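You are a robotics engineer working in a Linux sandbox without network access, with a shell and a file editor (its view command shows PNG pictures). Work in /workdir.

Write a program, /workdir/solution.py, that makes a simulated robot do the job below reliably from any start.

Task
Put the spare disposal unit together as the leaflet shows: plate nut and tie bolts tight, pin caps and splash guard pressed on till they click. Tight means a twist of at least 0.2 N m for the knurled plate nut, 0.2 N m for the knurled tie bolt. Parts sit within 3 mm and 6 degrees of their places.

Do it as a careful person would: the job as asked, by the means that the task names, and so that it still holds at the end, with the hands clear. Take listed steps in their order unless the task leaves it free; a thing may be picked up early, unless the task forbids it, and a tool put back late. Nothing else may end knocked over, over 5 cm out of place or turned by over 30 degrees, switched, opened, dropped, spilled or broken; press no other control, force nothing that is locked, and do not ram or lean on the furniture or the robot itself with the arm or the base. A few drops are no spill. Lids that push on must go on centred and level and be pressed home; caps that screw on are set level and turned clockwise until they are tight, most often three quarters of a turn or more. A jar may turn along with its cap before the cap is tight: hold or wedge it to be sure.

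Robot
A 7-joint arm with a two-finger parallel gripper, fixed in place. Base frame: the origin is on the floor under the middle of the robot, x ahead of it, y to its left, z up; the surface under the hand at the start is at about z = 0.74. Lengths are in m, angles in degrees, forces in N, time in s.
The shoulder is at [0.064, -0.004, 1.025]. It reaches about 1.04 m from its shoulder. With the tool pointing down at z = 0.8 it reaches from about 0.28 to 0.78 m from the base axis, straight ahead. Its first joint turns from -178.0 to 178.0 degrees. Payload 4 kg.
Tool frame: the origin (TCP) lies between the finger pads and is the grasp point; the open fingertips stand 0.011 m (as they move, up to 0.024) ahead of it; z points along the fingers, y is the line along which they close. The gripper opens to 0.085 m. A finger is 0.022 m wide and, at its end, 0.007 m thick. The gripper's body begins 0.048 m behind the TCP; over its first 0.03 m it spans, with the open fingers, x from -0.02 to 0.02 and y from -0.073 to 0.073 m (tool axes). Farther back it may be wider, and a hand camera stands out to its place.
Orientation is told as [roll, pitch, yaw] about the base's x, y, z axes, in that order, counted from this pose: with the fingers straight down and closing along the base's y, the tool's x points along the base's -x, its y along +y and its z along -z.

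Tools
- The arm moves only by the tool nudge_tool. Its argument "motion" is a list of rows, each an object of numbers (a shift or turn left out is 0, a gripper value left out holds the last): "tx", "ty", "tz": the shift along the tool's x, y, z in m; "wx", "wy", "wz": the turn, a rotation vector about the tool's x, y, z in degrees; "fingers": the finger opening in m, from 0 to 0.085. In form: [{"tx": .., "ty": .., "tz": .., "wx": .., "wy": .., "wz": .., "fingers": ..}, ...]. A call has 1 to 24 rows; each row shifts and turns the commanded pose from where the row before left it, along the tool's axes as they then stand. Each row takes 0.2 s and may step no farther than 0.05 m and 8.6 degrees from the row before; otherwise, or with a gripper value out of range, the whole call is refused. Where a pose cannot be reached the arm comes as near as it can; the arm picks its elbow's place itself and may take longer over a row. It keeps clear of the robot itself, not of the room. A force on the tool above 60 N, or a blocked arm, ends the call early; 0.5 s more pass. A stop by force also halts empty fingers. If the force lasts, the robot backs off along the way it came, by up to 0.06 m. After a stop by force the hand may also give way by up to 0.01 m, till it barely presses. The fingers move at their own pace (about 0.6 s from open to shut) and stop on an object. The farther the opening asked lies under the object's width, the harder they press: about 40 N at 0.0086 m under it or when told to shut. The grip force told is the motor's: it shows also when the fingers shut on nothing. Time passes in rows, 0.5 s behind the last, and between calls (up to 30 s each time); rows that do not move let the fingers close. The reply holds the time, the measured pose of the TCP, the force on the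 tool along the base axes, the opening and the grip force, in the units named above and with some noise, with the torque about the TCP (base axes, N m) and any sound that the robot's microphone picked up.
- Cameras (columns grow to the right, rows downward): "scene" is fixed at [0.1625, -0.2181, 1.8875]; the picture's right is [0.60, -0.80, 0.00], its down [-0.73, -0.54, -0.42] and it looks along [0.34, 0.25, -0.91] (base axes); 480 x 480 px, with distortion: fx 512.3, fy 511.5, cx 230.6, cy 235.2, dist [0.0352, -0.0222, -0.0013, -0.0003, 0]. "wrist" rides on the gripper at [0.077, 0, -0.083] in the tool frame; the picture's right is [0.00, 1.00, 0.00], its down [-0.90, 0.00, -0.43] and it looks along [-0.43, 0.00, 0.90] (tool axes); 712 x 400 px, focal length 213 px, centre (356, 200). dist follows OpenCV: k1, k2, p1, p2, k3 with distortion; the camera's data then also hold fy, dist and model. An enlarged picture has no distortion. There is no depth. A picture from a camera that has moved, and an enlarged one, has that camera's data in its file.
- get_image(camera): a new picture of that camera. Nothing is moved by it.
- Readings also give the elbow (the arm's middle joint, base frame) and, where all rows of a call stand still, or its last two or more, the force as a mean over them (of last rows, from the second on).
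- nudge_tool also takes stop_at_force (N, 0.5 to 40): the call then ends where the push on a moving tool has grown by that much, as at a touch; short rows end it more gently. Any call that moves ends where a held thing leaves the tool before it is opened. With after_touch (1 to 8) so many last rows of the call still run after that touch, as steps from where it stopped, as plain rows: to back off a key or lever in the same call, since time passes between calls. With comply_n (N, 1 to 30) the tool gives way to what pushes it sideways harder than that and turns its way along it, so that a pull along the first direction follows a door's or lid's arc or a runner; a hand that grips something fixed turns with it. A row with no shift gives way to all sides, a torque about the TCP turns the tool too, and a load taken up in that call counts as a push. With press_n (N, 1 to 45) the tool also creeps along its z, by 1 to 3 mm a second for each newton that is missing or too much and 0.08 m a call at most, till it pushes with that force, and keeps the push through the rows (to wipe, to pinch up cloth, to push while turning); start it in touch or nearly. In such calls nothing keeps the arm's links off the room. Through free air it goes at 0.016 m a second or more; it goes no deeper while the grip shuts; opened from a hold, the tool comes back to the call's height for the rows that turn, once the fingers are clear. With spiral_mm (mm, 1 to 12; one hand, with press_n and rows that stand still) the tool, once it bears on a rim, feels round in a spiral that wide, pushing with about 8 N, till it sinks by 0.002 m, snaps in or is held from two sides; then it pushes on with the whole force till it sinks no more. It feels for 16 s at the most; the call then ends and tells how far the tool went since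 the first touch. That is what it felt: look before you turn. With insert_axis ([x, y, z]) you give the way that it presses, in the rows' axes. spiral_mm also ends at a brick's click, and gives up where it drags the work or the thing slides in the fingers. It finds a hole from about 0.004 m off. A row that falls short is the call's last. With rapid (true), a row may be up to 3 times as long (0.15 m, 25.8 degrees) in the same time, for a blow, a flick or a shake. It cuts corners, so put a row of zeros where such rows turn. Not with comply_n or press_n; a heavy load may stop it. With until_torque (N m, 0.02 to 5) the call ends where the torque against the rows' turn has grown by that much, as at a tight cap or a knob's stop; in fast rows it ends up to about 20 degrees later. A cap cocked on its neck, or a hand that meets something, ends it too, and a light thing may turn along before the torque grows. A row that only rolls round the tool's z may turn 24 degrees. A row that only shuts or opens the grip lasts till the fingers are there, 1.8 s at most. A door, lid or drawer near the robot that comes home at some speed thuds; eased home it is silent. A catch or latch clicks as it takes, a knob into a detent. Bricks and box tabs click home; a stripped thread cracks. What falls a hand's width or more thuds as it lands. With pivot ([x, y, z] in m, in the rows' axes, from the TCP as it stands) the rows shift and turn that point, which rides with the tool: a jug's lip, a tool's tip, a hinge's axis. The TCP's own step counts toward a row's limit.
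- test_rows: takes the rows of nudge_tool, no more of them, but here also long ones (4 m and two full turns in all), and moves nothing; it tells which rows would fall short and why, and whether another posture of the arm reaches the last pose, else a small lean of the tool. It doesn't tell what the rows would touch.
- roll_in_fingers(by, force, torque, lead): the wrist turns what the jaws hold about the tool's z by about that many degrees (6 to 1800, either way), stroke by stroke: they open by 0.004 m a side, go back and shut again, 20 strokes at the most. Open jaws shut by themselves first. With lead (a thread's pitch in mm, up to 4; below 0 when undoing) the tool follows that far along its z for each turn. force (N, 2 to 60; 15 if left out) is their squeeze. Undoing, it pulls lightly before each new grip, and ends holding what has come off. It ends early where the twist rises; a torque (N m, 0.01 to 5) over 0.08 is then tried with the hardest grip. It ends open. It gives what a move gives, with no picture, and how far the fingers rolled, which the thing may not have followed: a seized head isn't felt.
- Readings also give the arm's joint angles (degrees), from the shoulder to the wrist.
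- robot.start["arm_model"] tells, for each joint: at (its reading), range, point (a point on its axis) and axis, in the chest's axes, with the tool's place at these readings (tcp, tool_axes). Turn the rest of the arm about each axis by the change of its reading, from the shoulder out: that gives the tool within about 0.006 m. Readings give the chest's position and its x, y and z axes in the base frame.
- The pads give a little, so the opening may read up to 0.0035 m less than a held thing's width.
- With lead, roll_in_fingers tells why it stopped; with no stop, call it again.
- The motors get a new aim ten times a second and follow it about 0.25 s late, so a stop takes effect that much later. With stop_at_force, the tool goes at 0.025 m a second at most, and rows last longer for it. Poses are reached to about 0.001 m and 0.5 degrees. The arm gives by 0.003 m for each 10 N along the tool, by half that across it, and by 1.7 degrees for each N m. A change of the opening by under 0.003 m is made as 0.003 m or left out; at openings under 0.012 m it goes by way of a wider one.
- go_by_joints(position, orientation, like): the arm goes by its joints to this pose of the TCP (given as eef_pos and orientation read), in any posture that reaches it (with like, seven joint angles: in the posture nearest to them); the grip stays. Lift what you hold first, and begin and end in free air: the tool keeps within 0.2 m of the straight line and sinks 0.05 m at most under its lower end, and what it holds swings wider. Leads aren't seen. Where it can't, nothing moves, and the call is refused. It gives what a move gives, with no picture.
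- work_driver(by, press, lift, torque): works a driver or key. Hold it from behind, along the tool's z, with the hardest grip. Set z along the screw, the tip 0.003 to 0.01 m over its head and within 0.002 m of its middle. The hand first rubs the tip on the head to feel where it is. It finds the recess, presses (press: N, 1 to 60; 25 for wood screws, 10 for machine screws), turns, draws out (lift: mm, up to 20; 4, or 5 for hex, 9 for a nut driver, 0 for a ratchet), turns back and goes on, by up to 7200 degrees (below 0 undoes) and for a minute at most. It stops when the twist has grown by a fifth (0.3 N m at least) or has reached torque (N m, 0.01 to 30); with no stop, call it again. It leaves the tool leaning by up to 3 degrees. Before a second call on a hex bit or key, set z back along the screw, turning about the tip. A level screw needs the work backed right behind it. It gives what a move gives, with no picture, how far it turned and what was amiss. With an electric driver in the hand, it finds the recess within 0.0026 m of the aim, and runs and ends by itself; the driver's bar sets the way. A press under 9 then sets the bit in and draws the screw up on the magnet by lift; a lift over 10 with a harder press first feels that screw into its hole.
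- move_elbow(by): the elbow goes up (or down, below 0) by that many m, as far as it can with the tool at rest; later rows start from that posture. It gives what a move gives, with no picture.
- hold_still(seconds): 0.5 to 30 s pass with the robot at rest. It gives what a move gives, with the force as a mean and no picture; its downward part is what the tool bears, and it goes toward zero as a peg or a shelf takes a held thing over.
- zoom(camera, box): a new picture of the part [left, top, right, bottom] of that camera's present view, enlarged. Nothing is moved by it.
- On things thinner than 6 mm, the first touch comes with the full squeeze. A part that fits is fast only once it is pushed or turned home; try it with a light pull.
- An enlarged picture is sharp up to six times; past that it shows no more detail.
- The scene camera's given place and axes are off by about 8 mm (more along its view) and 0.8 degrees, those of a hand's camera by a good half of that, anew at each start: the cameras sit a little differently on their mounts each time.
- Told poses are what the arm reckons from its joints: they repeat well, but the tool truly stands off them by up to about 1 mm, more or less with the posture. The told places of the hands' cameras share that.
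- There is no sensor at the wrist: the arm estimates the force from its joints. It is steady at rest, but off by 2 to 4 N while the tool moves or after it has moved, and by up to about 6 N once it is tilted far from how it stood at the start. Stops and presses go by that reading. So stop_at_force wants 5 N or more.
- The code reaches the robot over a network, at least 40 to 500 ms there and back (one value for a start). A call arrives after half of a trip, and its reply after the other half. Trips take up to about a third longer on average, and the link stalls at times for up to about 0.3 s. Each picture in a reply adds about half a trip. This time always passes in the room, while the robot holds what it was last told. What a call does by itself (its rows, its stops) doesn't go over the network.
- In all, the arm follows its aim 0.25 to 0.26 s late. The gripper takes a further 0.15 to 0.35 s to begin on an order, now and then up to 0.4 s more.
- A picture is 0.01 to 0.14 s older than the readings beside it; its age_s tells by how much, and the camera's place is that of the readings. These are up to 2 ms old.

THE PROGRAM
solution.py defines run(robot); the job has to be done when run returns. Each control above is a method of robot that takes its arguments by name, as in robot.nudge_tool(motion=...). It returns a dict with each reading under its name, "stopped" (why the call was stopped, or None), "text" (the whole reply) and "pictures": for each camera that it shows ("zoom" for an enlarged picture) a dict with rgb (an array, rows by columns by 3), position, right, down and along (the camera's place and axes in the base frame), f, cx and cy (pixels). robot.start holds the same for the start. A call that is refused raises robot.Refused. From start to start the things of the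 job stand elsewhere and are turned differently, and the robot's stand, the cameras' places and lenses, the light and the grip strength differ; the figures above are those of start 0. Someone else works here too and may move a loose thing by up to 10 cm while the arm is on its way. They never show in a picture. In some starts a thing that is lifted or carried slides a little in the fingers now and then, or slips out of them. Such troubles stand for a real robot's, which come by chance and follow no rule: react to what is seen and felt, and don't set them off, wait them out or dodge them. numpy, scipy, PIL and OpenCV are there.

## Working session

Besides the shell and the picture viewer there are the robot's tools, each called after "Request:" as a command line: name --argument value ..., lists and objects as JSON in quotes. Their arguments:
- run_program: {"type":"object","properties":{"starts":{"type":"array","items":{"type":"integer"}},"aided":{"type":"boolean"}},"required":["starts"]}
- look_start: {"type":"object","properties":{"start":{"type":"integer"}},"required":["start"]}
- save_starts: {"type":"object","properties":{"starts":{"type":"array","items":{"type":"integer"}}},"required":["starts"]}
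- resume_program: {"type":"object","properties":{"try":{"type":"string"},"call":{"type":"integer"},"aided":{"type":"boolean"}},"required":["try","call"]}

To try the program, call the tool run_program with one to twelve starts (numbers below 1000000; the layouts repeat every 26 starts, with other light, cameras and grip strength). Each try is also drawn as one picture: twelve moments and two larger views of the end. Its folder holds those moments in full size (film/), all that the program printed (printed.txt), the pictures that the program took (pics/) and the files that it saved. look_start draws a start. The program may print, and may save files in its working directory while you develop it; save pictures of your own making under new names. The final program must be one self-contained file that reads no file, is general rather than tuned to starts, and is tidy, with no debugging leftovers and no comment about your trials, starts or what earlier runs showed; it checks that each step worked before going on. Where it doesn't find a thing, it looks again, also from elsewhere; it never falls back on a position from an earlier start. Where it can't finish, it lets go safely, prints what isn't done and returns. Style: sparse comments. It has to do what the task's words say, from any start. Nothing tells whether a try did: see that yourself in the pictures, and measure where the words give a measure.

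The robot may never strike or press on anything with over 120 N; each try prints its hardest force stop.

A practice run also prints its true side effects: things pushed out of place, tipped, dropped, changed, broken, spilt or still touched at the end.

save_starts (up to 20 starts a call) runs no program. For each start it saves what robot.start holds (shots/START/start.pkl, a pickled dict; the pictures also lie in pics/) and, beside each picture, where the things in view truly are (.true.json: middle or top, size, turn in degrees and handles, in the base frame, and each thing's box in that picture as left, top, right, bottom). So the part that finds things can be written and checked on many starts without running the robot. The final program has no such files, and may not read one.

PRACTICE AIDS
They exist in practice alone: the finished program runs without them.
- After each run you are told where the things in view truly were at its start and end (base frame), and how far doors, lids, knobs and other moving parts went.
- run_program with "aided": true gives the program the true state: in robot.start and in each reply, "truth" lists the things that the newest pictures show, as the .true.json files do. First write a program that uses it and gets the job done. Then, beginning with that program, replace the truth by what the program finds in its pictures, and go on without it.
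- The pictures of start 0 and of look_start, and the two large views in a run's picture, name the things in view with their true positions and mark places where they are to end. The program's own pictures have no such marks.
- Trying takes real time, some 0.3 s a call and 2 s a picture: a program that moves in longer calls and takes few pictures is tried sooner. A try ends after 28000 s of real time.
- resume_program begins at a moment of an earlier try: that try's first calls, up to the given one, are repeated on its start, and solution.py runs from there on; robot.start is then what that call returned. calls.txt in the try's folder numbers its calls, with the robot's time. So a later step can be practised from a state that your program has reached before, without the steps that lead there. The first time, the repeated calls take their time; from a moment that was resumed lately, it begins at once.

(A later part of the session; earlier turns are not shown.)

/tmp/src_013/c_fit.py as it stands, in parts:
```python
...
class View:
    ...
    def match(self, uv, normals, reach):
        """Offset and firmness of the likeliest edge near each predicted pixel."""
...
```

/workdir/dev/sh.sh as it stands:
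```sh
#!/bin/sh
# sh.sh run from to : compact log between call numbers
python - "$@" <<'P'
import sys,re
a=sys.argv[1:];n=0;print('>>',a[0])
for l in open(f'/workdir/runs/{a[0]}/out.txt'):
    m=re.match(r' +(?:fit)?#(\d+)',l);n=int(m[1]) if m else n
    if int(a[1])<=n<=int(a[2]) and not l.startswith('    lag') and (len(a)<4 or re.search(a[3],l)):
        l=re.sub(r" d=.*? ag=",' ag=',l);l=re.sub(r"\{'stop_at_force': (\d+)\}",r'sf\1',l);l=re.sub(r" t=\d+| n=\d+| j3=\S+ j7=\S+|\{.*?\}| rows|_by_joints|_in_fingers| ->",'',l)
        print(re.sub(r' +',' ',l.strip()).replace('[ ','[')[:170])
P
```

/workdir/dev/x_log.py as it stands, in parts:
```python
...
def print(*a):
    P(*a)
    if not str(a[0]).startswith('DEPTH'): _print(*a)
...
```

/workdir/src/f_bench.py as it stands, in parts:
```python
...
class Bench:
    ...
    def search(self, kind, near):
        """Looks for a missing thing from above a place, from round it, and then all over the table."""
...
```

Request:
run_program --starts '[0,12,18,19]' --aided true

```text
start 0: the program ran to its end; ended at 147 s after 66 calls; force stops 0; side effects: none; picture: runs/016_start0/film.png
truly, at the start (base frame, m): shaft seal middle [0.337, 0.489, 0.744], turned 115.0 degrees; turning plate middle [0.603, 0.298, 0.751], turned -171.0 degrees; swivel lug middle [0.382, 0.075, 0.745], turned -40.0 degrees; swivel lug middle [0.354, 0.37, 0.745], turned -10.0 degrees; slotted ring middle [0.451, 0.419, 0.757], turned 179.0 degrees; green gasket middle [0.605, 0.46, 0.755], turned -100.0 degrees; black hopper middle [0.637, -0.054, 0.783], turned -172.0 degrees; mounting ring middle [0.435, -0.316, 0.744], turned -5.0 degrees; knurled plate nut middle [0.691, 0.164, 0.75], turned 135.0 degrees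; splash guard middle [0.613, -0.303, 0.748], turned 148.0 degrees; red pin cap middle [0.486, 0.315, 0.745], turned -180.0 degrees; red pin cap middle [0.43, 0.537, 0.745], turned 90.0 degrees; knurled tie bolt middle [0.506, -0.093, 0.748], turned 137.0 degrees; knurled tie bolt middle [0.525, -0.03, 0.748], turned -25.0 degrees; knurled tie bolt middle [0.432, -0.198, 0.748], turned -140.0 degrees; disposal unit motor middle [0.511, 0.145, 0.802], turned -90.0 degrees
truly, at the end (base frame, m): shaft seal middle [0.525, 0.15, 0.829], turned 68.0 degrees; turning plate middle [0.603, 0.298, 0.751], turned -171.0 degrees; swivel lug middle [0.382, 0.075, 0.745], turned -40.0 degrees; slotted ring middle [0.451, 0.419, 0.757], turned 179.0 degrees; green gasket middle [0.605, 0.46, 0.755], turned -100.0 degrees; black hopper middle [0.637, -0.054, 0.783], turned -172.0 degrees; mounting ring middle [0.435, -0.316, 0.744], turned -5.0 degrees; knurled plate nut middle [0.691, 0.164, 0.75], turned 135.0 degrees; splash guard middle [0.613, -0.303, 0.748], turned 148.0 degrees; red pin cap middle [0.486, 0.315, 0.745], turned -180.0 degrees; knurled tie bolt middle [0.506, -0.093, 0.748], turned 137.0 degrees; knurled tie bolt middle [0.525, -0.03, 0.748], turned -25.0 degrees; knurled tie bolt middle [0.432, -0.198, 0.748], turned -140.0 degrees; disposal unit motor middle [0.511, 0.145, 0.802], turned -90.0 degrees; bolt block middle [0.38, -0.05, 0.76], turned -90.0 degrees; ring rest middle [0.605, 0.46, 0.746], turned -100.0 degrees
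pickle.PicklingError: Can't pickle <class '<run_path>.Thing'>: import of module '<run_path>' failed

start 12: the program ran to its end; ended at 487 s after 304 calls; force stops 0; side effects: none; picture: runs/016_start12/film.png
truly, at the start (base frame, m): shaft seal middle [0.371, -0.054, 0.744], turned -93.0 degrees; turning plate middle [0.403, 0.069, 0.751], turned 177.0 degrees; swivel lug middle [0.441, 0.212, 0.745], turned -55.0 degrees; swivel lug middle [0.382, 0.328, 0.745], turned -110.0 degrees; slotted ring middle [0.465, 0.453, 0.757], turned -79.0 degrees; green gasket middle [0.62, 0.342, 0.755], turned -82.0 degrees; black hopper middle [0.576, -0.092, 0.783], turned -179.0 degrees; mounting ring middle [0.434, -0.292, 0.744], turned -98.0 degrees; knurled plate nut middle [0.498, 0.339, 0.75], turned 117.0 degrees; splash guard middle [0.781, -0.249, 0.748], turned 2.0 degrees; red pin cap middle [0.682, 0.181, 0.745], turned -76.0 degrees; red pin cap middle [0.597, 0.516, 0.745], turned 64.0 degrees; knurled tie bolt middle [0.553, -0.251, 0.748], turned -8.0 degrees; knurled tie bolt middle [0.428, -0.307, 0.752], turned 135.0 degrees; knurled tie bolt middle [0.749, -0.042, 0.748], turned 177.0 degrees; disposal unit motor middle [0.561, 0.095, 0.802], turned -90.0 degrees
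truly, at the end (base frame, m): turning plate middle [0.575, 0.101, 0.844], turned 91.0 degrees; swivel lug middle [0.44, 0.212, 0.745], turned -55.0 degrees; swivel lug middle [0.382, 0.328, 0.745], turned -110.0 degrees; slotted ring middle [0.504, 0.101, 0.818], turned 27.0 degrees; green gasket middle [0.62, 0.342, 0.755], turned -82.0 degrees; black hopper middle [0.576, -0.092, 0.783], turned -179.0 degrees; mounting ring middle [0.434, -0.292, 0.744], turned -98.0 degrees; splash guard middle [0.781, -0.249, 0.748], turned 2.0 degrees; red pin cap middle [0.682, 0.181, 0.745], turned -76.0 degrees; red pin cap middle [0.597, 0.516, 0.745], turned 64.0 degrees; knurled tie bolt middle [0.553, -0.251, 0.748], turned -8.0 degrees; knurled tie bolt middle [0.428, -0.307, 0.752], turned 135.0 degrees; knurled tie bolt middle [0.749, -0.042, 0.748], turned 177.0 degrees; leaflet middle [0.83, 0.376, 0.873], turned -91.0 degrees; disposal unit motor middle [0.561, 0.095, 0.802], turned -90.0 degrees
Stopped, as a move fell short (stopped in row 4: the arm was blocked (hand on something outside); the commanded pose is now the measured one). Not done: tighten the plate nut, install the swivel lug, install the pin cap, install the slotted ring, install the gasket, install the hopper, install the tie bolt, tighten the tie bolt, install the mounting ring, install the splash guard.

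start 18: the program ran to its end; ended at 253 s after 1002 calls; force stops 0; side effects: none; picture: runs/016_start18/film.png
truly, at the start (base frame, m): shaft seal middle [0.023, 0.618, 0.744], turned 44.0 degrees; turning plate middle [0.21, 0.427, 0.751], turned 82.0 degrees; swivel lug middle [0.404, 0.621, 0.745], turned 50.0 degrees; swivel lug middle [0.144, 0.577, 0.745], turned 96.0 degrees; slotted ring middle [0.001, 0.753, 0.757], turned -151.0 degrees; green gasket middle [0.178, 0.807, 0.755], turned -36.0 degrees; black hopper middle [0.494, 0.398, 0.783], turned 139.0 degrees; mounting ring middle [0.597, 0.187, 0.744], turned -78.0 degrees; knurled plate nut middle [0.251, 0.62, 0.75], turned 136.0 degrees; splash guard middle [0.751, 0.327, 0.748], turned 177.0 degrees; red pin cap middle [0.191, 0.603, 0.745], turned 148.0 degrees; red pin cap middle [0.072, 0.61, 0.745], turned -143.0 degrees; knurled tie bolt middle [0.474, 0.147, 0.748], turned -127.0 degrees; knurled tie bolt middle [0.535, 0.197, 0.752], turned -101.0 degrees; knurled tie bolt middle [0.314, 0.314, 0.748], turned -152.0 degrees
truly, at the end (base frame, m): shaft seal middle [0.023, 0.618, 0.744], turned 44.0 degrees; turning plate middle [0.21, 0.427, 0.751], turned 82.0 degrees; swivel lug middle [0.404, 0.621, 0.745], turned 50.0 degrees; swivel lug middle [0.144, 0.577, 0.745], turned 96.0 degrees; slotted ring middle [0.001, 0.753, 0.757], turned -151.0 degrees; green gasket middle [0.178, 0.807, 0.755], turned -36.0 degrees; black hopper middle [0.494, 0.398, 0.783], turned 139.0 degrees; mounting ring middle [0.597, 0.187, 0.744], turned -78.0 degrees; knurled plate nut middle [0.251, 0.62, 0.75], turned 136.0 degrees; splash guard middle [0.751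, 0.327, 0.748], turned 177.0 degrees; red pin cap middle [0.191, 0.603, 0.745], turned 148.0 degrees; red pin cap middle [0.072, 0.61, 0.745], turned -143.0 degrees; knurled tie bolt middle [0.474, 0.147, 0.748], turned -127.0 degrees; knurled tie bolt middle [0.535, 0.197, 0.752], turned -101.0 degrees; knurled tie bolt middle [0.314, 0.314, 0.748], turned -152.0 degrees
 _floatstr(value)
                ~~~~~~~~~^^^^^^^
RecursionError: maximum recursion depth exceeded

start 19: the program ran to its end; ended at 204 s after 1023 calls; force stops 0; side effects: none; picture: runs/016_start19/film.png
truly, at the start (base frame, m): shaft seal middle [0.273, 0.402, 0.744], turned -50.0 degrees; turning plate middle [0.316, 0.494, 0.751], turned -88.0 degrees; swivel lug middle [0.301, 0.661, 0.745], turned 86.0 degrees; swivel lug middle [0.518, 0.418, 0.745], turned 1.0 degrees; slotted ring middle [0.333, 0.796, 0.757], turned 113.0 degrees; green gasket middle [0.503, 0.63, 0.755], turned -93.0 degrees; black hopper middle [0.588, 0.115, 0.783], turned -9.0 degrees; mounting ring middle [0.346, -0.056, 0.744], turned 111.0 degrees; knurled plate nut middle [0.575, 0.283, 0.75], turned -109.0 degrees; splash guard middle [0.517, -0.07, 0.748], turned 170.0 degrees; red pin cap middle [0.234, 0.691, 0.745], turned -36.0 degrees; red pin cap middle [0.366, 0.643, 0.745], turned -102.0 degrees; knurled tie bolt middle [0.353, 0.144, 0.748], turned 150.0 degrees; knurled tie bolt middle [0.421, 0.464, 0.748], turned -100.0 degrees; knurled tie bolt middle [0.236, -0.019, 0.748], turned -17.0 degrees; disposal unit motor middle [0.411, 0.345, 0.802], turned -90.0 degrees
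truly, at the end (base frame, m): shaft seal middle [0.273, 0.402, 0.744], turned -50.0 degrees; turning plate middle [0.316, 0.494, 0.751], turned -88.0 degrees; swivel lug middle [0.301, 0.661, 0.745], turned 86.0 degrees; swivel lug middle [0.518, 0.418, 0.745], turned 1.0 degrees; slotted ring middle [0.333, 0.796, 0.757], turned 113.0 degrees; green gasket middle [0.503, 0.63, 0.755], turned -93.0 degrees; black hopper middle [0.588, 0.115, 0.783], turned -9.0 degrees; mounting ring middle [0.346, -0.056, 0.744], turned 111.0 degrees; knurled plate nut middle [0.575, 0.283, 0.75], turned -109.0 degrees; splash guard middle [0.517, -0.07, 0.748], turned 170.0 degrees; red pin cap middle [0.234, 0.691, 0.745], turned -36.0 degrees; red pin cap middle [0.366, 0.643, 0.745], turned -102.0 degrees; knurled tie bolt middle [0.353, 0.144, 0.748], turned 150.0 degrees; knurled tie bolt middle [0.421, 0.464, 0.748], turned -100.0 degrees; knurled tie bolt middle [0.236, -0.019, 0.748], turned -17.0 degrees
 _floatstr(value)
                ~~~~~~~~~^^^^^^^
RecursionError: maximum recursion depth exceeded
```

```bash
cd /workdir && dev/sh.sh 016_start18 0 30 | cut -c1-230 | head -50; awk '/^== (install|tighten)/{k=$2" "$3} /^   #/{n=$1} /TROUBLE/{print n,k,substr($0,1,100)}' runs/016_start12/out.txt | uniq -f1 | head -20
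```

```text
>> 016_start18
REFUSED go it found no way there; nothing moved
#1 go [21.3 420. 1118.9] F[-0.3, 0.7, 0.0] w=85.2/0
REFUSED go it found no way there; nothing moved
#2 go [-7.5 442. 1115.3] F[0.2, -0.2, -0.2] w=85.2/0
REFUSED go it found no way there; nothing moved
#3 3 [-35. 460.6 1109.7] F[1.3, 0.9, -0.6] w=85.2/0
REFUSED go it found no way there; nothing moved
REFUSED go it found no way there; nothing moved
REFUSED go it found no way there; nothing moved
REFUSED go it found no way there; nothing moved
REFUSED go it found no way there; nothing moved
REFUSED go it found no way there; nothing moved
#4 2 [-39.5 463.6 1108.6] F[1.8, 1.1, -0.6] w=85.2/0
REFUSED go it found no way there; nothing moved
#5 2 [-43.3 466.1 1108. ] F[1.9, -0.9, -0.3] w=85.2/0
REFUSED go it found no way there; nothing moved
#6 2 [-50.3 470.1 1105.5] F[0.1, 1.4, 1.6] w=85.2/0
REFUSED go it found no way there; nothing moved
REFUSED go it found no way there; nothing moved
REFUSED go it found no way there; nothing moved
#7 2 [-54.5 473. 1104.7] F[0.6, 0.7, -0.6] w=85.2/0
REFUSED go it found no way there; nothing moved
#8 2 [-58.7 474.6 1104. ] F[-1.1, 0.5, -1.4] w=85.2/0
REFUSED go it found no way there; nothing moved
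REFUSED go it found no way there; nothing moved
#9 2 [-62.2 477. 1102.9] F[-0.5, 1.0, -1.0] w=85.2/0
REFUSED go it found no way there; nothing moved
REFUSED go it found no way there; nothing moved
REFUSED go it found no way there; nothing moved
REFUSED go it found no way there; nothing moved
REFUSED go it found no way there; nothing moved
REFUSED go it found no way there; nothing moved
REFUSED go it found no way there; nothing moved
REFUSED go it found no way there; nothing moved
REFUSED go it found no way there; nothing moved
REFUSED go it found no way there; nothing moved
REFUSED go it found no way there; nothing moved
REFUSED go it found no way there; nothing moved
REFUSED go it found no way there; nothing moved
REFUSED go it found no way there; nothing moved
REFUSED go it found no way there; nothing moved
REFUSED go it found no way there; nothing moved
REFUSED go it found no way there; nothing moved
REFUSED go it found no way there; nothing moved
REFUSED go it found no way there; nothing moved
REFUSED go it found no way there; nothing moved
REFUSED go it found no way there; nothing moved
REFUSED go it found no way there; nothing moved
REFUSED go it found no way there; nothing moved
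#86 install nut  TROUBLE in install a move fell short (stopped in row 5: the held thing left the tool; the commanded
#155 install nut  TROUBLE in install it does not go into its place
#233 tighten nut  TROUBLE in tighten it is not seen in its place
#259 install nut  TROUBLE in install it is not where it was
#259 install nut  TROUBLE in tighten it is not where it was
#272 install nut  TROUBLE in install it is not where it was
#272 install nut  TROUBLE in tighten it is not where it was
#281 install nut  TROUBLE in search a move fell short (stopped in row 2: the arm was blocked (hand on something outsi
#281 install nut  TROUBLE in install a move fell short (stopped in row 2: the arm was blocked (hand on something outs
#281 install nut  TROUBLE in tighten a move fell short (stopped in row 2: the arm was blocked (hand on something outs
#283 install nut  TROUBLE in recover a move fell short (stopped in row 4: the arm was blocked (hand on something outs
#290 install nut  TROUBLE in search a move fell short (stopped in row 2: the arm was blocked (hand on something outsi
#290 install nut  TROUBLE in install a move fell short (stopped in row 2: the arm was blocked (hand on something outs
#290 install nut  TROUBLE in tighten a move fell short (stopped in row 2: the arm was blocked (hand on something outs
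#292 install nut  TROUBLE in recover a move fell short (stopped in row 4: the arm was blocked (hand on something outs
#299 install nut  TROUBLE in search a move fell short (stopped in row 2: the arm was blocked (hand on something outsi
#299 install nut  TROUBLE in install a move fell short (stopped in row 2: the arm was blocked (hand on something outs
#299 install nut  TROUBLE in tighten a move fell short (stopped in row 2: the arm was blocked (hand on something outs
#301 install nut  TROUBLE in recover a move fell short (stopped in row 4: the arm was blocked (hand on something outsTraceback (most recent call last):
  File "<stdin>", line 7, in <module>
BrokenPipeError: [Errno 32] Broken pipe
```

View /workdir/runs/016_start12/film.png

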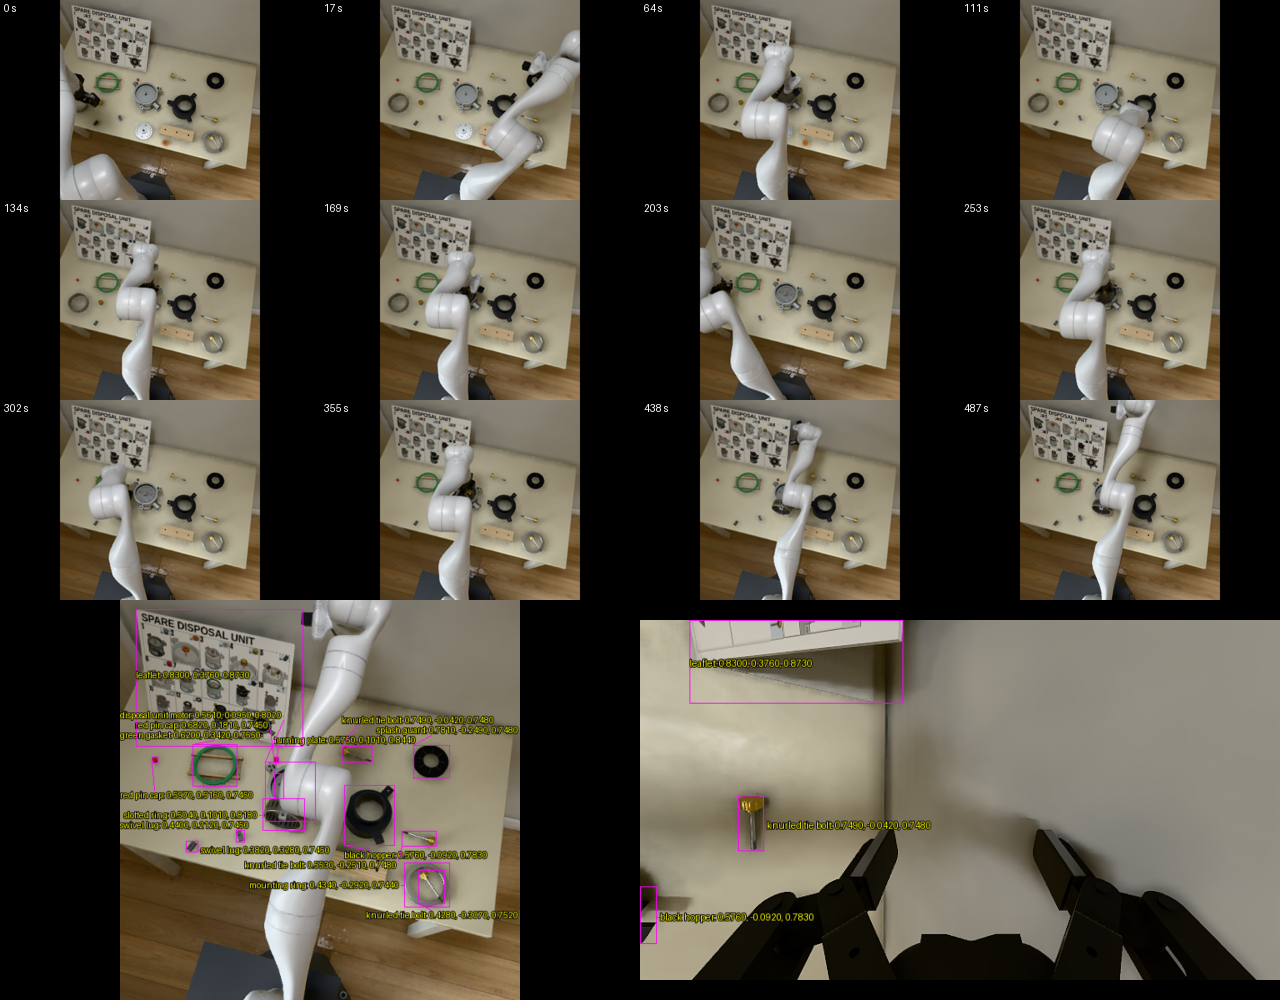

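```bash
cd /workdir && dev/sh.sh 016_start12 78 128 | cut -c1-200; dev/sh.sh 016_start12 150 285 'fit|==|TROU|stock|plan|STOP' | cut -c1-170
```

```text
>> 016_start12
#78 2 f=36.0 [574.4 100.3 924.8] F[-0.5, 1.4, 0.6] w=36.4/0
#79 go [497. 337.5 925.3] F[1.4, 0.3, 0.1] w=36.4/0
#80 5 [496.6 337.5 817.1] F[-0.6, -0.9, -0.3] w=36.4/0
fit#81 confirm nut [497.71 338.24 740.09] tilt 0.0 yaw -0.0 ag=0.67 err=[-0.3 -0.8 0.3]
fit#81 confirm nut [497.71 338.23 740.16] tilt 0.0 yaw -0.0 ag=0.67 err=[-0.3 -0.8 0.4]
#82 2 [498.3 338.3 804.6] F[-0.9, 0.9, -0.3] w=36.4/0
#83 7 sf8 [498. 338.4 771.6] F[-0.5, 0.3, -0.1] w=36.4/0
#84 1 f=17.0 [498.2 338.5 772.1] F[-0.7, 0.2, 0.0] w=25.5/42
#85 4 [498. 338.3 817.1] F[-0.8, 0.3, -1.0] w=25.5/42
#86 5 [497.7 338.4 925.3] F[-0.4, 0.4, -0.6] w=17.1/0 heard: thud| stopped in row 5: the held thing left the tool; the commanded pose is now the measured one STOP thud
TROUBLE in install a move fell short (stopped in row 5: the held thing left the tool; the commanded pose is now the measured one)
== recover (call 86, real 276)
#87 1 f=25.1 [497.7 338.5 925.5] F[-0.3, 0.5, -0.5] w=25.2/0
#88 4 [497.9 338.3 965.7] F[-0.1, 0.7, -1.6] w=25.2/0
== install nut (call 88, real 279)
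== search nut (call 88, real 279)
#89 2 f=85.0 [497.9 338.3 965.3] F[-0.1, 0.6, -1.7] w=85.1/0
#90 go [460.6 386.9 975.6] F[0.4, 0.6, -0.9] w=85.1/0
#91 2 [459.9 387. 975.3] F[-0.3, 0.2, -0.6] w=85.1/0
stock 0.2s nut[498 402 750] missing []
plan nut [497.96 402.1 740. ] tilt 0.0 yaw 0.0 pick lean 0 q=[43. 54. 0. 72. -0. 53. -13.] place lean 0 q=[11. 37. 0. 84. -0. 59. -11.] 0.3s
#93 2 f=36.0 [460. 387. 975.2] F[-0.4, 0.3, -0.6] w=36.4/0
#94 go [497.8 402. 865.2] F[-0.5, 1.7, 0.0] w=36.4/0
#95 3 [498.2 402.5 817. ] F[0.2, -0.3, -0.4] w=36.4/0
fit#96 confirm nut [497.3 403.41 739.97] tilt 0.0 yaw -0.0 ag=0.51 err=[-1.7 1.4 -2.8]
fit#96 confirm nut [497.23 403.51 739.96] tilt 0.0 yaw -0.0 ag=0.52 err=[-1.8 1.5 -2.8]
#97 2 [497.6 404.2 804.1] F[0.4, 0.2, -0.9] w=36.4/0
#98 7 sf8 [497.9 403.1 771.8] F[-0.7, -0.4, 0.6] w=36.4/0
#99 1 f=17.0 [497.7 403.3 772.2] F[-1.2, 0.3, 0.9] w=24.9/28
#100 4 [497. 403.7 816.2] F[-1.6, -0.9, -3.4] w=24.9/29
#101 5 [497.2 403.5 924.4] F[0.1, 0.2, -3.2] w=24.9/29
#102 go [575.1 99.6 924.4] F[-0.4, 0.1, -4.5] w=24.9/28
#103 2 [574.3 99.6 907.7] F[0.2, 0.5, -4.0] w=24.9/29
fit#104 check_grasp nut [574.46 97.83 875.51] tilt 0.8 yaw -29.7 ag=0.41 err=[-1.4 0.9 -2.3]
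fit#104 check_grasp nut [580.32 99.42 877.34] tilt 3.3 yaw -29.8 ag=0.51 err=[4.9 2.6 -0.5]
#105 3 sf8 [566.9 99.6 897.5] F[-0.9, 0.5, -3.7] w=24.9/28
fit#106 check_grasp nut [574.64 99.01 867.26] tilt 0.3 yaw -29.9 ag=0.46 err=[5.7 1. -0.5]
fit#106 check_grasp nut [579.84 100.75 860.7 ] tilt 6.3 yaw -29.8 ag=0.50 err=[12. 2.9 -7.2]
fit#107 sight motor [574.19 100.17 739.84] tilt 0.0 yaw -89.9 ag=0.80
#108 2 [566.5 101.2 893.6] F[-0.6, 0.3, -3.8] w=24.9/29
#109 4 sf8 [566.2 101.1 893. ] F[-1.4, 1.3, -0.3] w=24.9/28 stopped in row 4 (force) STOP
#110 3 sf13 [566.2 101.1 892.8] F[-3.9, 0.8, 8.1] w=24.9/29
DEPTH nut [-0.02 -0.03 4.9 ]
#111 3 [566.3 101.2 898.7] F[-0.8, 0.6, -2.7] w=24.9/29
#112 1 sf8 [566.6 101. 897.4] F[-2.1, -0.2, -3.5] w=24.9/29
fit#113 check_grasp nut [575.66 100.22 867.59] tilt 0.9 yaw -29.8 ag=0.46 err=[6.8 1.2 -0.2]
fit#113 check_grasp nut [579.05 99.76 860.77] tilt 6.0 yaw -30.0 ag=0.47 err=[11.1 0.7 -7.1]
fit#114 sight motor [574.35 99.98 740.09] tilt 0.0 yaw -89.9 ag=0.81
#115 2 [565.2 100.9 895.5] F[-0.8, 0.6, -1.6] w=24.9/29
#116 4 sf8 [564.9 100.5 892.6] F[-3.7, 0.4, 4.3] w=24.9/29
DEPTH nut [0.39 -0.16 4.29]
#117 3 [564.3 100.3 900.9] F[-1.4, 0.7, -4.6] w=24.9/30
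#118 1 sf8 [564.5 100.3 898.7] F[-0.5, 0.7, -4.3] w=24.9/28
fit#119 check_grasp nut [574.65 99.38 868.58] tilt 0.5 yaw -29.7 ag=0.47 err=[7.6 1.4 -1.2]
fit#119 check_grasp nut [569.89 99.25 871.84] tilt 3.6 yaw -29.8 ag=0.45 err=[3.5 1.3 2. ]
fit#120 sight motor [574.47 100.02 739.89] tilt 0.0 yaw -89.9 ag=0.82
#121 2 [565.9 100.4 895.8] F[-0.6, 0.3, -3.0] w=24.9/29
#122 4 sf8 [565.9 100.3 892.9] F[-2.7, -0.5, 4.7] w=24.9/29
DEPTH nut [0.22 -0.39 4.71]
#123 3 [565.9 99.9 901.2] F[-0.9, 1.5, -3.9] w=24.9/29
#124 1 sf8 [565.9 100.3 897.5] F[-1.0, 1.9, -2.6] w=24.9/29
fit#125 check_grasp nut [575.75 99.47 867.48] tilt 0.5 yaw -29.8 ag=0.49 err=[7.7 1.4 -0.3]
fit#125 check_grasp nut [570.52 99. 869.53] tilt 2.8 yaw -29.8 ag=0.46 err=[2. 1. 1.7]
fit#126 sight motor [574.39 100.12 739.81] tilt 0.0 yaw -89.9 ag=0.81
#127 2 [563.9 100.4 894.8] F[-1.0, 0.3, -4.5] w=24.9/29
#128 4 sf8 [564.3 100.7 892.7] F[-1.6, -0.2, 0.5] w=24.9/29 stopped in row 4 (force) STOP
>> 016_start12
fit#150 check_grasp nut [575.61 99.71 868.16] tilt 0.6 yaw -29.4 ag=0.46 err=[5.7 1.6 0.4]
fit#150 check_grasp nut [570.64 99.43 869.57] tilt 15.5 yaw -29.9 ag=0.41 err=[-2.1 1.4 1.4]
fit#151 sight motor [574.38 99.96 739.93] tilt 0.0 yaw -89.9 ag=0.80
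#153 4 sf8 [563.2 101.1 892.5] F[-0.9, 0.4, 0.5] w=24.9/29 stopped in row 4 (force) STOP
TROUBLE in install it does not go into its place
== recover (call 155, real 400)
== set_down (call 156, real 402)
== install nut (call 162, real 421)
plan nut [534. 207. 740.] tilt 0.0 yaw 60.0 pick lean 0 q=[24. 47. 0. 91. 0. 42. 66.] place lean 0 q=[11. 37. 0. 84. 0. 59. 64.] 0.2s
fit#166 confirm nut [535.76 210.79 739.99] tilt 0.0 yaw 60.0 ag=0.40 err=[-1.2 7.8 -2.8]
fit#166 confirm nut [535.72 210.88 740.01] tilt 0.0 yaw 60.0 ag=0.42 err=[-1.3 7.9 -2.8]
#168 7 sf8 [535.5 211. 780.5] F[-2.1, 0.2, -0.2] w=34.4/0 stopped in row 7 (force) STOP
fit#175 check_grasp nut [575.96 98.34 874.72] tilt 0.2 yaw 45.5 ag=0.46 err=[1. 5.4 -3.1]
fit#175 check_grasp nut [574.15 96.5 881.59] tilt 14.9 yaw 44.5 ag=0.49 err=[-0.2 6.1 3.4]
fit#177 check_grasp nut [576.42 99.92 867.68] tilt 0.2 yaw 45.5 ag=0.53 err=[2.4 4.9 -2.1]
fit#177 check_grasp nut [575.01 100.76 859.98] tilt 11.9 yaw 44.9 ag=0.46 err=[0.4 3.7 -10. ]
fit#178 sight motor [574.51 99.89 740.07] tilt 0.0 yaw -89.9 ag=0.84
fit#183 check_grasp nut [574.81 99.98 866.58] tilt 1.0 yaw 45.5 ag=0.57 err=[1.7 4.8 -3.2]
fit#183 check_grasp nut [575.08 100.05 861.4 ] tilt 8.6 yaw 45.2 ag=0.53 err=[1.6 3.6 -8.5]
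fit#184 sight motor [574.22 100.02 739.97] tilt 0.0 yaw -89.9 ag=0.83
fit#189 check_grasp nut [574.7 99.41 866.68] tilt 0.5 yaw 45.4 ag=0.52 err=[2.6 4.4 -3.1]
fit#189 check_grasp nut [574.08 97.75 872.59] tilt 3.2 yaw 45.4 ag=0.48 err=[1.8 2.2 2.8]
fit#190 sight motor [574.25 99.66 740.04] tilt 0.0 yaw -89.9 ag=0.83
fit#195 check_grasp nut [574.46 100.04 868.13] tilt 0.2 yaw 45.4 ag=0.50 err=[2.4 4.1 -3.7]
fit#195 check_grasp nut [574.28 99. 874.05] tilt 3.6 yaw 45.3 ag=0.52 err=[2.1 2.4 2.2]
fit#196 sight motor [574.29 99.94 740.02] tilt 0.0 yaw -89.9 ag=0.86
fit#201 check_grasp nut [574.82 98.89 868.12] tilt 0.7 yaw 45.4 ag=0.52 err=[1.9 5. -3.7]
fit#201 check_grasp nut [575.99 102.57 865.1 ] tilt 11.9 yaw 44.8 ag=0.53 err=[2.4 6.6 -6.9]
fit#202 sight motor [574.33 99.82 740.06] tilt 0.0 yaw -89.9 ag=0.84
fit#207 check_grasp nut [573.15 99.57 866.55] tilt 0.4 yaw 45.4 ag=0.56 err=[2.2 4.6 -3.2]
fit#207 check_grasp nut [574.03 101.03 861.2 ] tilt 11.3 yaw 44.8 ag=0.50 err=[2.5 4.1 -8.8]
fit#208 sight motor [574.4 99.98 740.01] tilt 0.0 yaw -89.9 ag=0.84
fit#213 check_grasp nut [576.13 99.48 866.68] tilt 1.1 yaw 45.4 ag=0.55 err=[2.1 5.3 -3.1]
fit#213 check_grasp nut [577.11 102.51 866.55] tilt 9.0 yaw 45.1 ag=0.51 err=[2.7 7. -3.4]
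fit#214 sight motor [574.37 99.82 740.1 ] tilt 0.0 yaw -89.9 ag=0.84
fit#219 check_grasp nut [575.29 101.79 866.67] tilt 0.7 yaw 45.4 ag=0.54 err=[2.3 4.7 -4.1]
fit#219 check_grasp nut [575.75 103.57 868.39] tilt 3.0 yaw 45.3 ag=0.53 err=[2.6 6.1 -2.4]
fit#220 sight motor [574.53 100.11 739.99] tilt 0.0 yaw -89.9 ag=0.83
fit#225 inspect nut [574.85 101.02 849.08] tilt 0.7 yaw 45.2 ag=0.42 err=[-2.2 17.9 -1.7]
== tighten nut (call 225, real 518)
#229 4 sf8 [575.9 99.3 895.8] F[0.7, 1.2, 2.7] w=36.7/0 stopped in row 4 (force) STOP
#230 3 sf13 [575.8 99.5 895.7] F[0.8, 1.3, 2.3] w=36.7/0 stopped in row 3 (force) STOP
#231 roll [574.5 99.4 896.7] F[-0.3, 0.4, -0.9] w=0.0/34 fingers rolled: 0.0| strokes: 0| stopped: the jaws are shut, and hold nothing STOP
fit#234 inspect nut [575.03 100.63 849.15] tilt 0.4 yaw -89.9 ag=0.30 err=[-25. 23.6 12.3]
TROUBLE in tighten it is not seen in its place
== recover (call 234, real 536)
== tighten nut (call 236, real 537)
== install nut (call 236, real 537)
== search nut (call 236, real 537)
stock 0.1s missing ['nut']
stock 0.2s missing ['nut']
stock 0.1s missing ['nut']
stock 0.1s missing ['nut']
stock 0.1s missing ['nut']
stock 0.1s nut[684 181 750] missing []
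plan nut [683.59 181.26 740. ] tilt 0.0 yaw -0.0 pick lean 0 q=[16. 62. 0. 56. -0. 63. 44.] place lean 0 q=[11. 37. 0. 84. -0. 59. 49.] 0.2s
fit#260 confirm nut [689.25 181.23 739.96] tilt 0.0 yaw -0.0 ag=0.24 err=[89.3 104.2 -96.8]
fit#260 confirm nut [689.35 181.13 739.94] tilt 0.0 yaw -0.0 ag=0.24 err=[89.4 104.1 -96.9]
TROUBLE in install it is not where it was
TROUBLE in tighten it is not where it was
== recover (call 260, real 570)
== tighten nut (call 262, real 572)
== install nut (call 262, real 572)
== search nut (call 262, real 572)
stock 0.1s missing ['nut']
stock 0.2s nut[920 111 750] missing []
plan nut [919.96 110.55 740. ] tilt 0.0 yaw 0.0 pick lean 30 q=[2. 78. 0. 24. -17. 52. 35.] place lean 30 q=[-2. 27. 0. 112. -50. 29. 89.] 0.1s
fit#273 confirm nut [924.79 104.85 740.01] tilt 0.0 yaw 0.0 ag=0.10 err=[324.8 27.9 -96.8]
fit#273 confirm nut [924.84 105.27 740.03] tilt 0.0 yaw 0.0 ag=0.12 err=[324.8 28.3 -96.8]
TROUBLE in install it is not where it was
TROUBLE in tighten it is not where it was
== recover (call 273, real 589)
== tighten nut (call 275, real 591)
== install nut (call 275, real 591)
== search nut (call 275, real 591)
stock 0.1s missing ['nut']
#281 2 [900.4 50.8 949.8] F[-37.7, -2.0, 3.8] w=83.7/0 stops so far: 1| stopped in row 2: the arm was blocked (hand on something outside); the commanded pose is now the m
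TROUBLE in search a move fell short (stopped in row 2: the arm was blocked (hand on something outside); the commanded pose is now the measured one)
TROUBLE in install a move fell short (stopped in row 2: the arm was blocked (hand on something outside); the commanded pose is now the measured one)
TROUBLE in tighten a move fell short (stopped in row 2: the arm was blocked (hand on something outside); the commanded pose is now the measured one)
== recover (call 281, real 600)
#283 4 [899. 51. 950.7] F[-34.1, -1.7, 2.8] w=83.7/0 stops so far: 2| stopped in row 4: the arm was blocked (hand on something outside); the commanded pose is now the mea
TROUBLE in recover a move fell short (stopped in row 4: the arm was blocked (hand on something outside); the commanded pose is now the measured one)
== recover (call 283, real 602)
== tighten nut (call 285, real 604)
== install nut (call 285, real 604)
== search nut (call 285, real 604)
```

```bash
cd /workdir && cat > dev/drops.py <<'EOF'
import glob,re,sys,numpy as np
for f in sorted(glob.glob('/workdir/runs/'+sys.argv[1]+'/out.txt')):
    L=open(f).read().split('\n');kind='';last=None
    for i,l in enumerate(L):
        m=re.match(r' fit#\d+ confirm (\w+) \[(.*?)\]',l)
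        if m: kind=m[1];last=np.array(m[2].split(),float)
        if 'left the tool' in l and l.startswith('   #'):
            p=np.array(re.search(r'-> \[(.*?)\]',l)[1].split(),float)
            nxt=next((x for x in L[i:] if re.match(r' fit#\d+ (confirm|inspect) '+kind,x)),'')
            m=re.match(r' fit#(\d+) (\w+) \w+ \[(.*?)\] tilt (\S+).*ag=(\S+) n=\d+ ?(.*)',nxt)
            q=np.array(m[3].split(),float) if m else None
            print(f.split('/')[-2],l.split()[0],kind,'go' if 'go_by' in l else 'rows','tcp z',round(p[2]),'way',round(np.linalg.norm((p-last)[:2])),*(['moved',round(np.linalg.norm((q-last)[:2])),'z',round(q[2]),'tilt',m[4],'ag',m[5],m[6]] if m else ['NOT FOUND']))
EOF
python dev/drops.py '0*'; grep -h -A3 '"name"' shots/0/pics/*scene*.true.json | head -5; python - <<'EOF'
import json,glob
j=json.load(open(glob.glob('/workdir/shots/0/pics/*scene*.true.json')[0]));j=j if isinstance(j,list) else j['things']
print(j[0]);print([t for t in j if 'bolt' in t['name']][0])
EOF
```

```text
{"time_s": 0.0, "things": [{"name": "shaft seal", "centre": [0.337, 0.489, 0.744], "size": [0.03, 0.03, 0.008], "yaw": 115.0, "tilt": 0, "foot_top_z": [0.74, 0.748], "box": [37, 217, 51, 228]}, {"name": "turning plate", "centre": [0.603, 0.298, 0.751], "size": [0.09, 0.09, 0.022], "yaw": -171.0, "tilt": 0, "foot_top_z": [0.74, 0.762], "box": [155, 173, 191, 204]}, {"name": "swivel lug", "centre": [0.382, 0.075, 0.745], "size": [0.013, 0.027, 0.01], "yaw": -40.0, "tilt": 0, "foot_top_z": [0.74, 0.75], "box": [183, 298, 191, 312]}, {"name": "swivel lug", "centre": [0.354, 0.37, 0.745], "size": [0.013, 0.027, 0.01], "yaw": -10.0, "tilt": 0, "foot_top_z": [0.74, 0.75], "box": [78, 238, 90, 250]}, {"name": "slotted ring", "centre": [0.451, 0.419, 0.757], "size": [0.103, 0.103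, 0.035], "yaw": 179.0, "tilt": 0, "foot_top_z": [0.74, 0.775], "box": [72, 181, 118, 223]}, {"name": "green gasket", "centre": [0.605, 0.46, 0.755], "size": [0.124, 0.124, 0.006], "yaw": -100.0, "tilt": 0, "foot_top_z": [0.752, 0.758], "box": [101, 132, 150, 173]}, {"name": "black hopper", "centre": [0.637, -0.054, 0.783], "size": [0.169, 0.152, 0.086], "yaw": -172.0, "tilt": 0, "foot_top_z": [0.74, 0.826], "box": [267, 225, 340, 288]}, {"name": "mounting ring", "centre": [0.435, -0.316, 0.744], "size": [0.112, 0.112, 0.009], "yaw": -5.0, "tilt": 0, "foot_top_z": [0.74, 0.749], "box": [320, 365, 374, 421]}, {"name": "knurled plate nut", "centre": [0.691, 0.164, 0.75], "size": [0.026, 0.026, 0.02], "yaw": 135.0, "tilt": 0, "foot_top_z": [0.74, 0.76], "box": [231, 184, 241, 196]}, {"name": "splash guard", "centre": [0.613, -0.303, 0.748], "size": [0.097, 0.097, 0.016], "yaw": 148.0, "tilt": 0, "foot_top_z": [0.74, 0.756], "box": [361, 301, 406, 345]}, {"name": "red pin cap", "centre": [0.486, 0.315, 0.745], "size": [0.014, 0.014, 0.011], "yaw": -180.0, "tilt": 0, "foot_top_z": [0.74, 0.751], "box": [135, 214, 141, 220]}, {"name": "red pin cap", "centre": [0.43, 0.537, 0.745], "size": [0.014, 0.014, 0.011], "yaw": 90.0, "tilt": 0, "foot_top_z": [0.74, 0.751], "box": [53, 182, 60, 189]}, {"name": "knurled tie bolt", "centre": [0.506, -0.093, 0.748], "size": [0.025, 0.025, 0.088], "yaw": 137.0, "tilt": 83, "foot_top_z": [0.726, 0.771], "box": [271, 285, 282, 325]}, {"name": "knurled tie bolt", "centre": [0.525, -0.03, 0.748], "size": [0.025, 0.025, 0.088], "yaw": -25.0, "tilt": 82, "foot_top_z": [0.725, 0.771], "box": [250, 264, 269, 301]}, {"name": "knurled tie bolt", "centre": [0.432, -0.198, 0.748], "size": [0.025, 0.025, 0.088], "yaw": -140.0, "tilt": 82, "foot_top_z": [0.73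, 0.767], "box": [278, 354, 319, 366]}, {"name": "disposal unit motor", "centre": [0.511, 0.145, 0.802], "size": [0.174, 0.151, 0.124], "yaw": -90.0, "tilt": 0, "foot_top_z": [0.74, 0.864], "box": [169, 190, 237, 270]}]}
{'name': 'shaft seal', 'centre': [0.337, 0.489, 0.744], 'size': [0.03, 0.03, 0.008], 'yaw': 115.0, 'tilt': 0, 'foot_top_z': [0.74, 0.748], 'box': [37, 217, 51, 228]}
{'name': 'knurled tie bolt', 'centre': [0.506, -0.093, 0.748], 'size': [0.025, 0.025, 0.088], 'yaw': 137.0, 'tilt': 83, 'foot_top_z': [0.726, 0.771], 'box': [271, 285, 282, 325]}Traceback (most recent call last):
  File "/workdir/dev/drops.py", line 12, in <module>
    print(f.split('/')[-2],l.split()[0],kind,'go' if 'go_by' in l else 'rows','tcp z',round(p[2]),'way',round(np.linalg.norm((p-last)[:2])),*(['moved',round(np.linalg.norm((q-last)[:2])),'z',round(q[2]),'tilt',m[4],'ag',m[5],m[6]] if m else ['NOT FOUND']))
                                                                                                                              ~^~~~~
TypeError: unsupported operand type(s) for -: 'float' and 'NoneType'
```

```bash
cd /workdir && sed -i "s/kind='';last=None/kind='';last=np.zeros(3)/" dev/drops.py && python dev/drops.py '0*'; grep -h "slipped out" -B3 runs/01*/out.txt | grep '#' | cut -c1-140 | head -20
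```

```text
012_start0 #42  go tcp z 868 way 588 NOT FOUND
013_start12 #275 bolt go tcp z 909 way 50 moved 4 z 788 tilt 82.7 ag 0.26 err=[ 1.1 42.3 45.4]
013_start2 #194 lug go tcp z 925 way 259 moved 265 z 740 tilt 0.0 ag 0.95 err=[ 0.1  0.5 -0.3]
013_start9 #133 lug rows tcp z 811 way 0 moved 17 z 740 tilt 0.0 ag 0.96 err=[ 0.2  0.5 -0.2]
014_start0 #64 plate rows tcp z 814 way 1 moved 0 z 740 tilt 0.0 ag 0.92 err=[-0.9  0.2 -0. ]
014_start0 #129 lug rows tcp z 811 way 1 moved 296 z 740 tilt 0.0 ag 0.95 err=[-1.1  0.4 -0.1]
014_start12 #215 ring rows tcp z 830 way 49 moved 7 z 740 tilt 0.0 ag 0.84 err=[-0.5 -0.6  0.8]
014_start2 #133 lug rows tcp z 810 way 0 moved 6 z 740 tilt 0.0 ag 0.88 err=[ 0.4  0.7 -0.3]
014_start2 #213 ring rows tcp z 911 way 49 moved 7 z 740 tilt 0.0 ag 0.82 err=[0.9 0.6 0.9]
014_start2 #396 bolt go tcp z 984 way 86 moved 77 z 743 tilt 83.0 ag 0.74 err=[ 0.2 -0.7  0.6]
014_start9 #236 gasket rows tcp z 825 way 56 moved 12 z 752 tilt 0.0 ag 0.96 err=[-0.7  1.1  0.1]
016_start12 #86 nut rows tcp z 925 way 0 moved 65 z 740 tilt 0.0 ag 0.51 err=[-1.7  1.4 -2.8]
   #43 t=115 go_by_joints  -> [575.1  -0.2 925.1] F[-1.1, 0.3, -1.3] w=26.8/31 j3=0 j7=45   
   #44 t=116 2 rows  -> [574.8  -0.6 901. ] F[0.5, -0.2, -1.5] w=26.8/31 j3=-0 j7=45   
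   #45 t=118 1 rows f=26.0  -> [574.7  -0.6 900.9] F[0.5, -0.2, -1.4] w=26.0/0 j3=-0 j7=45   
```

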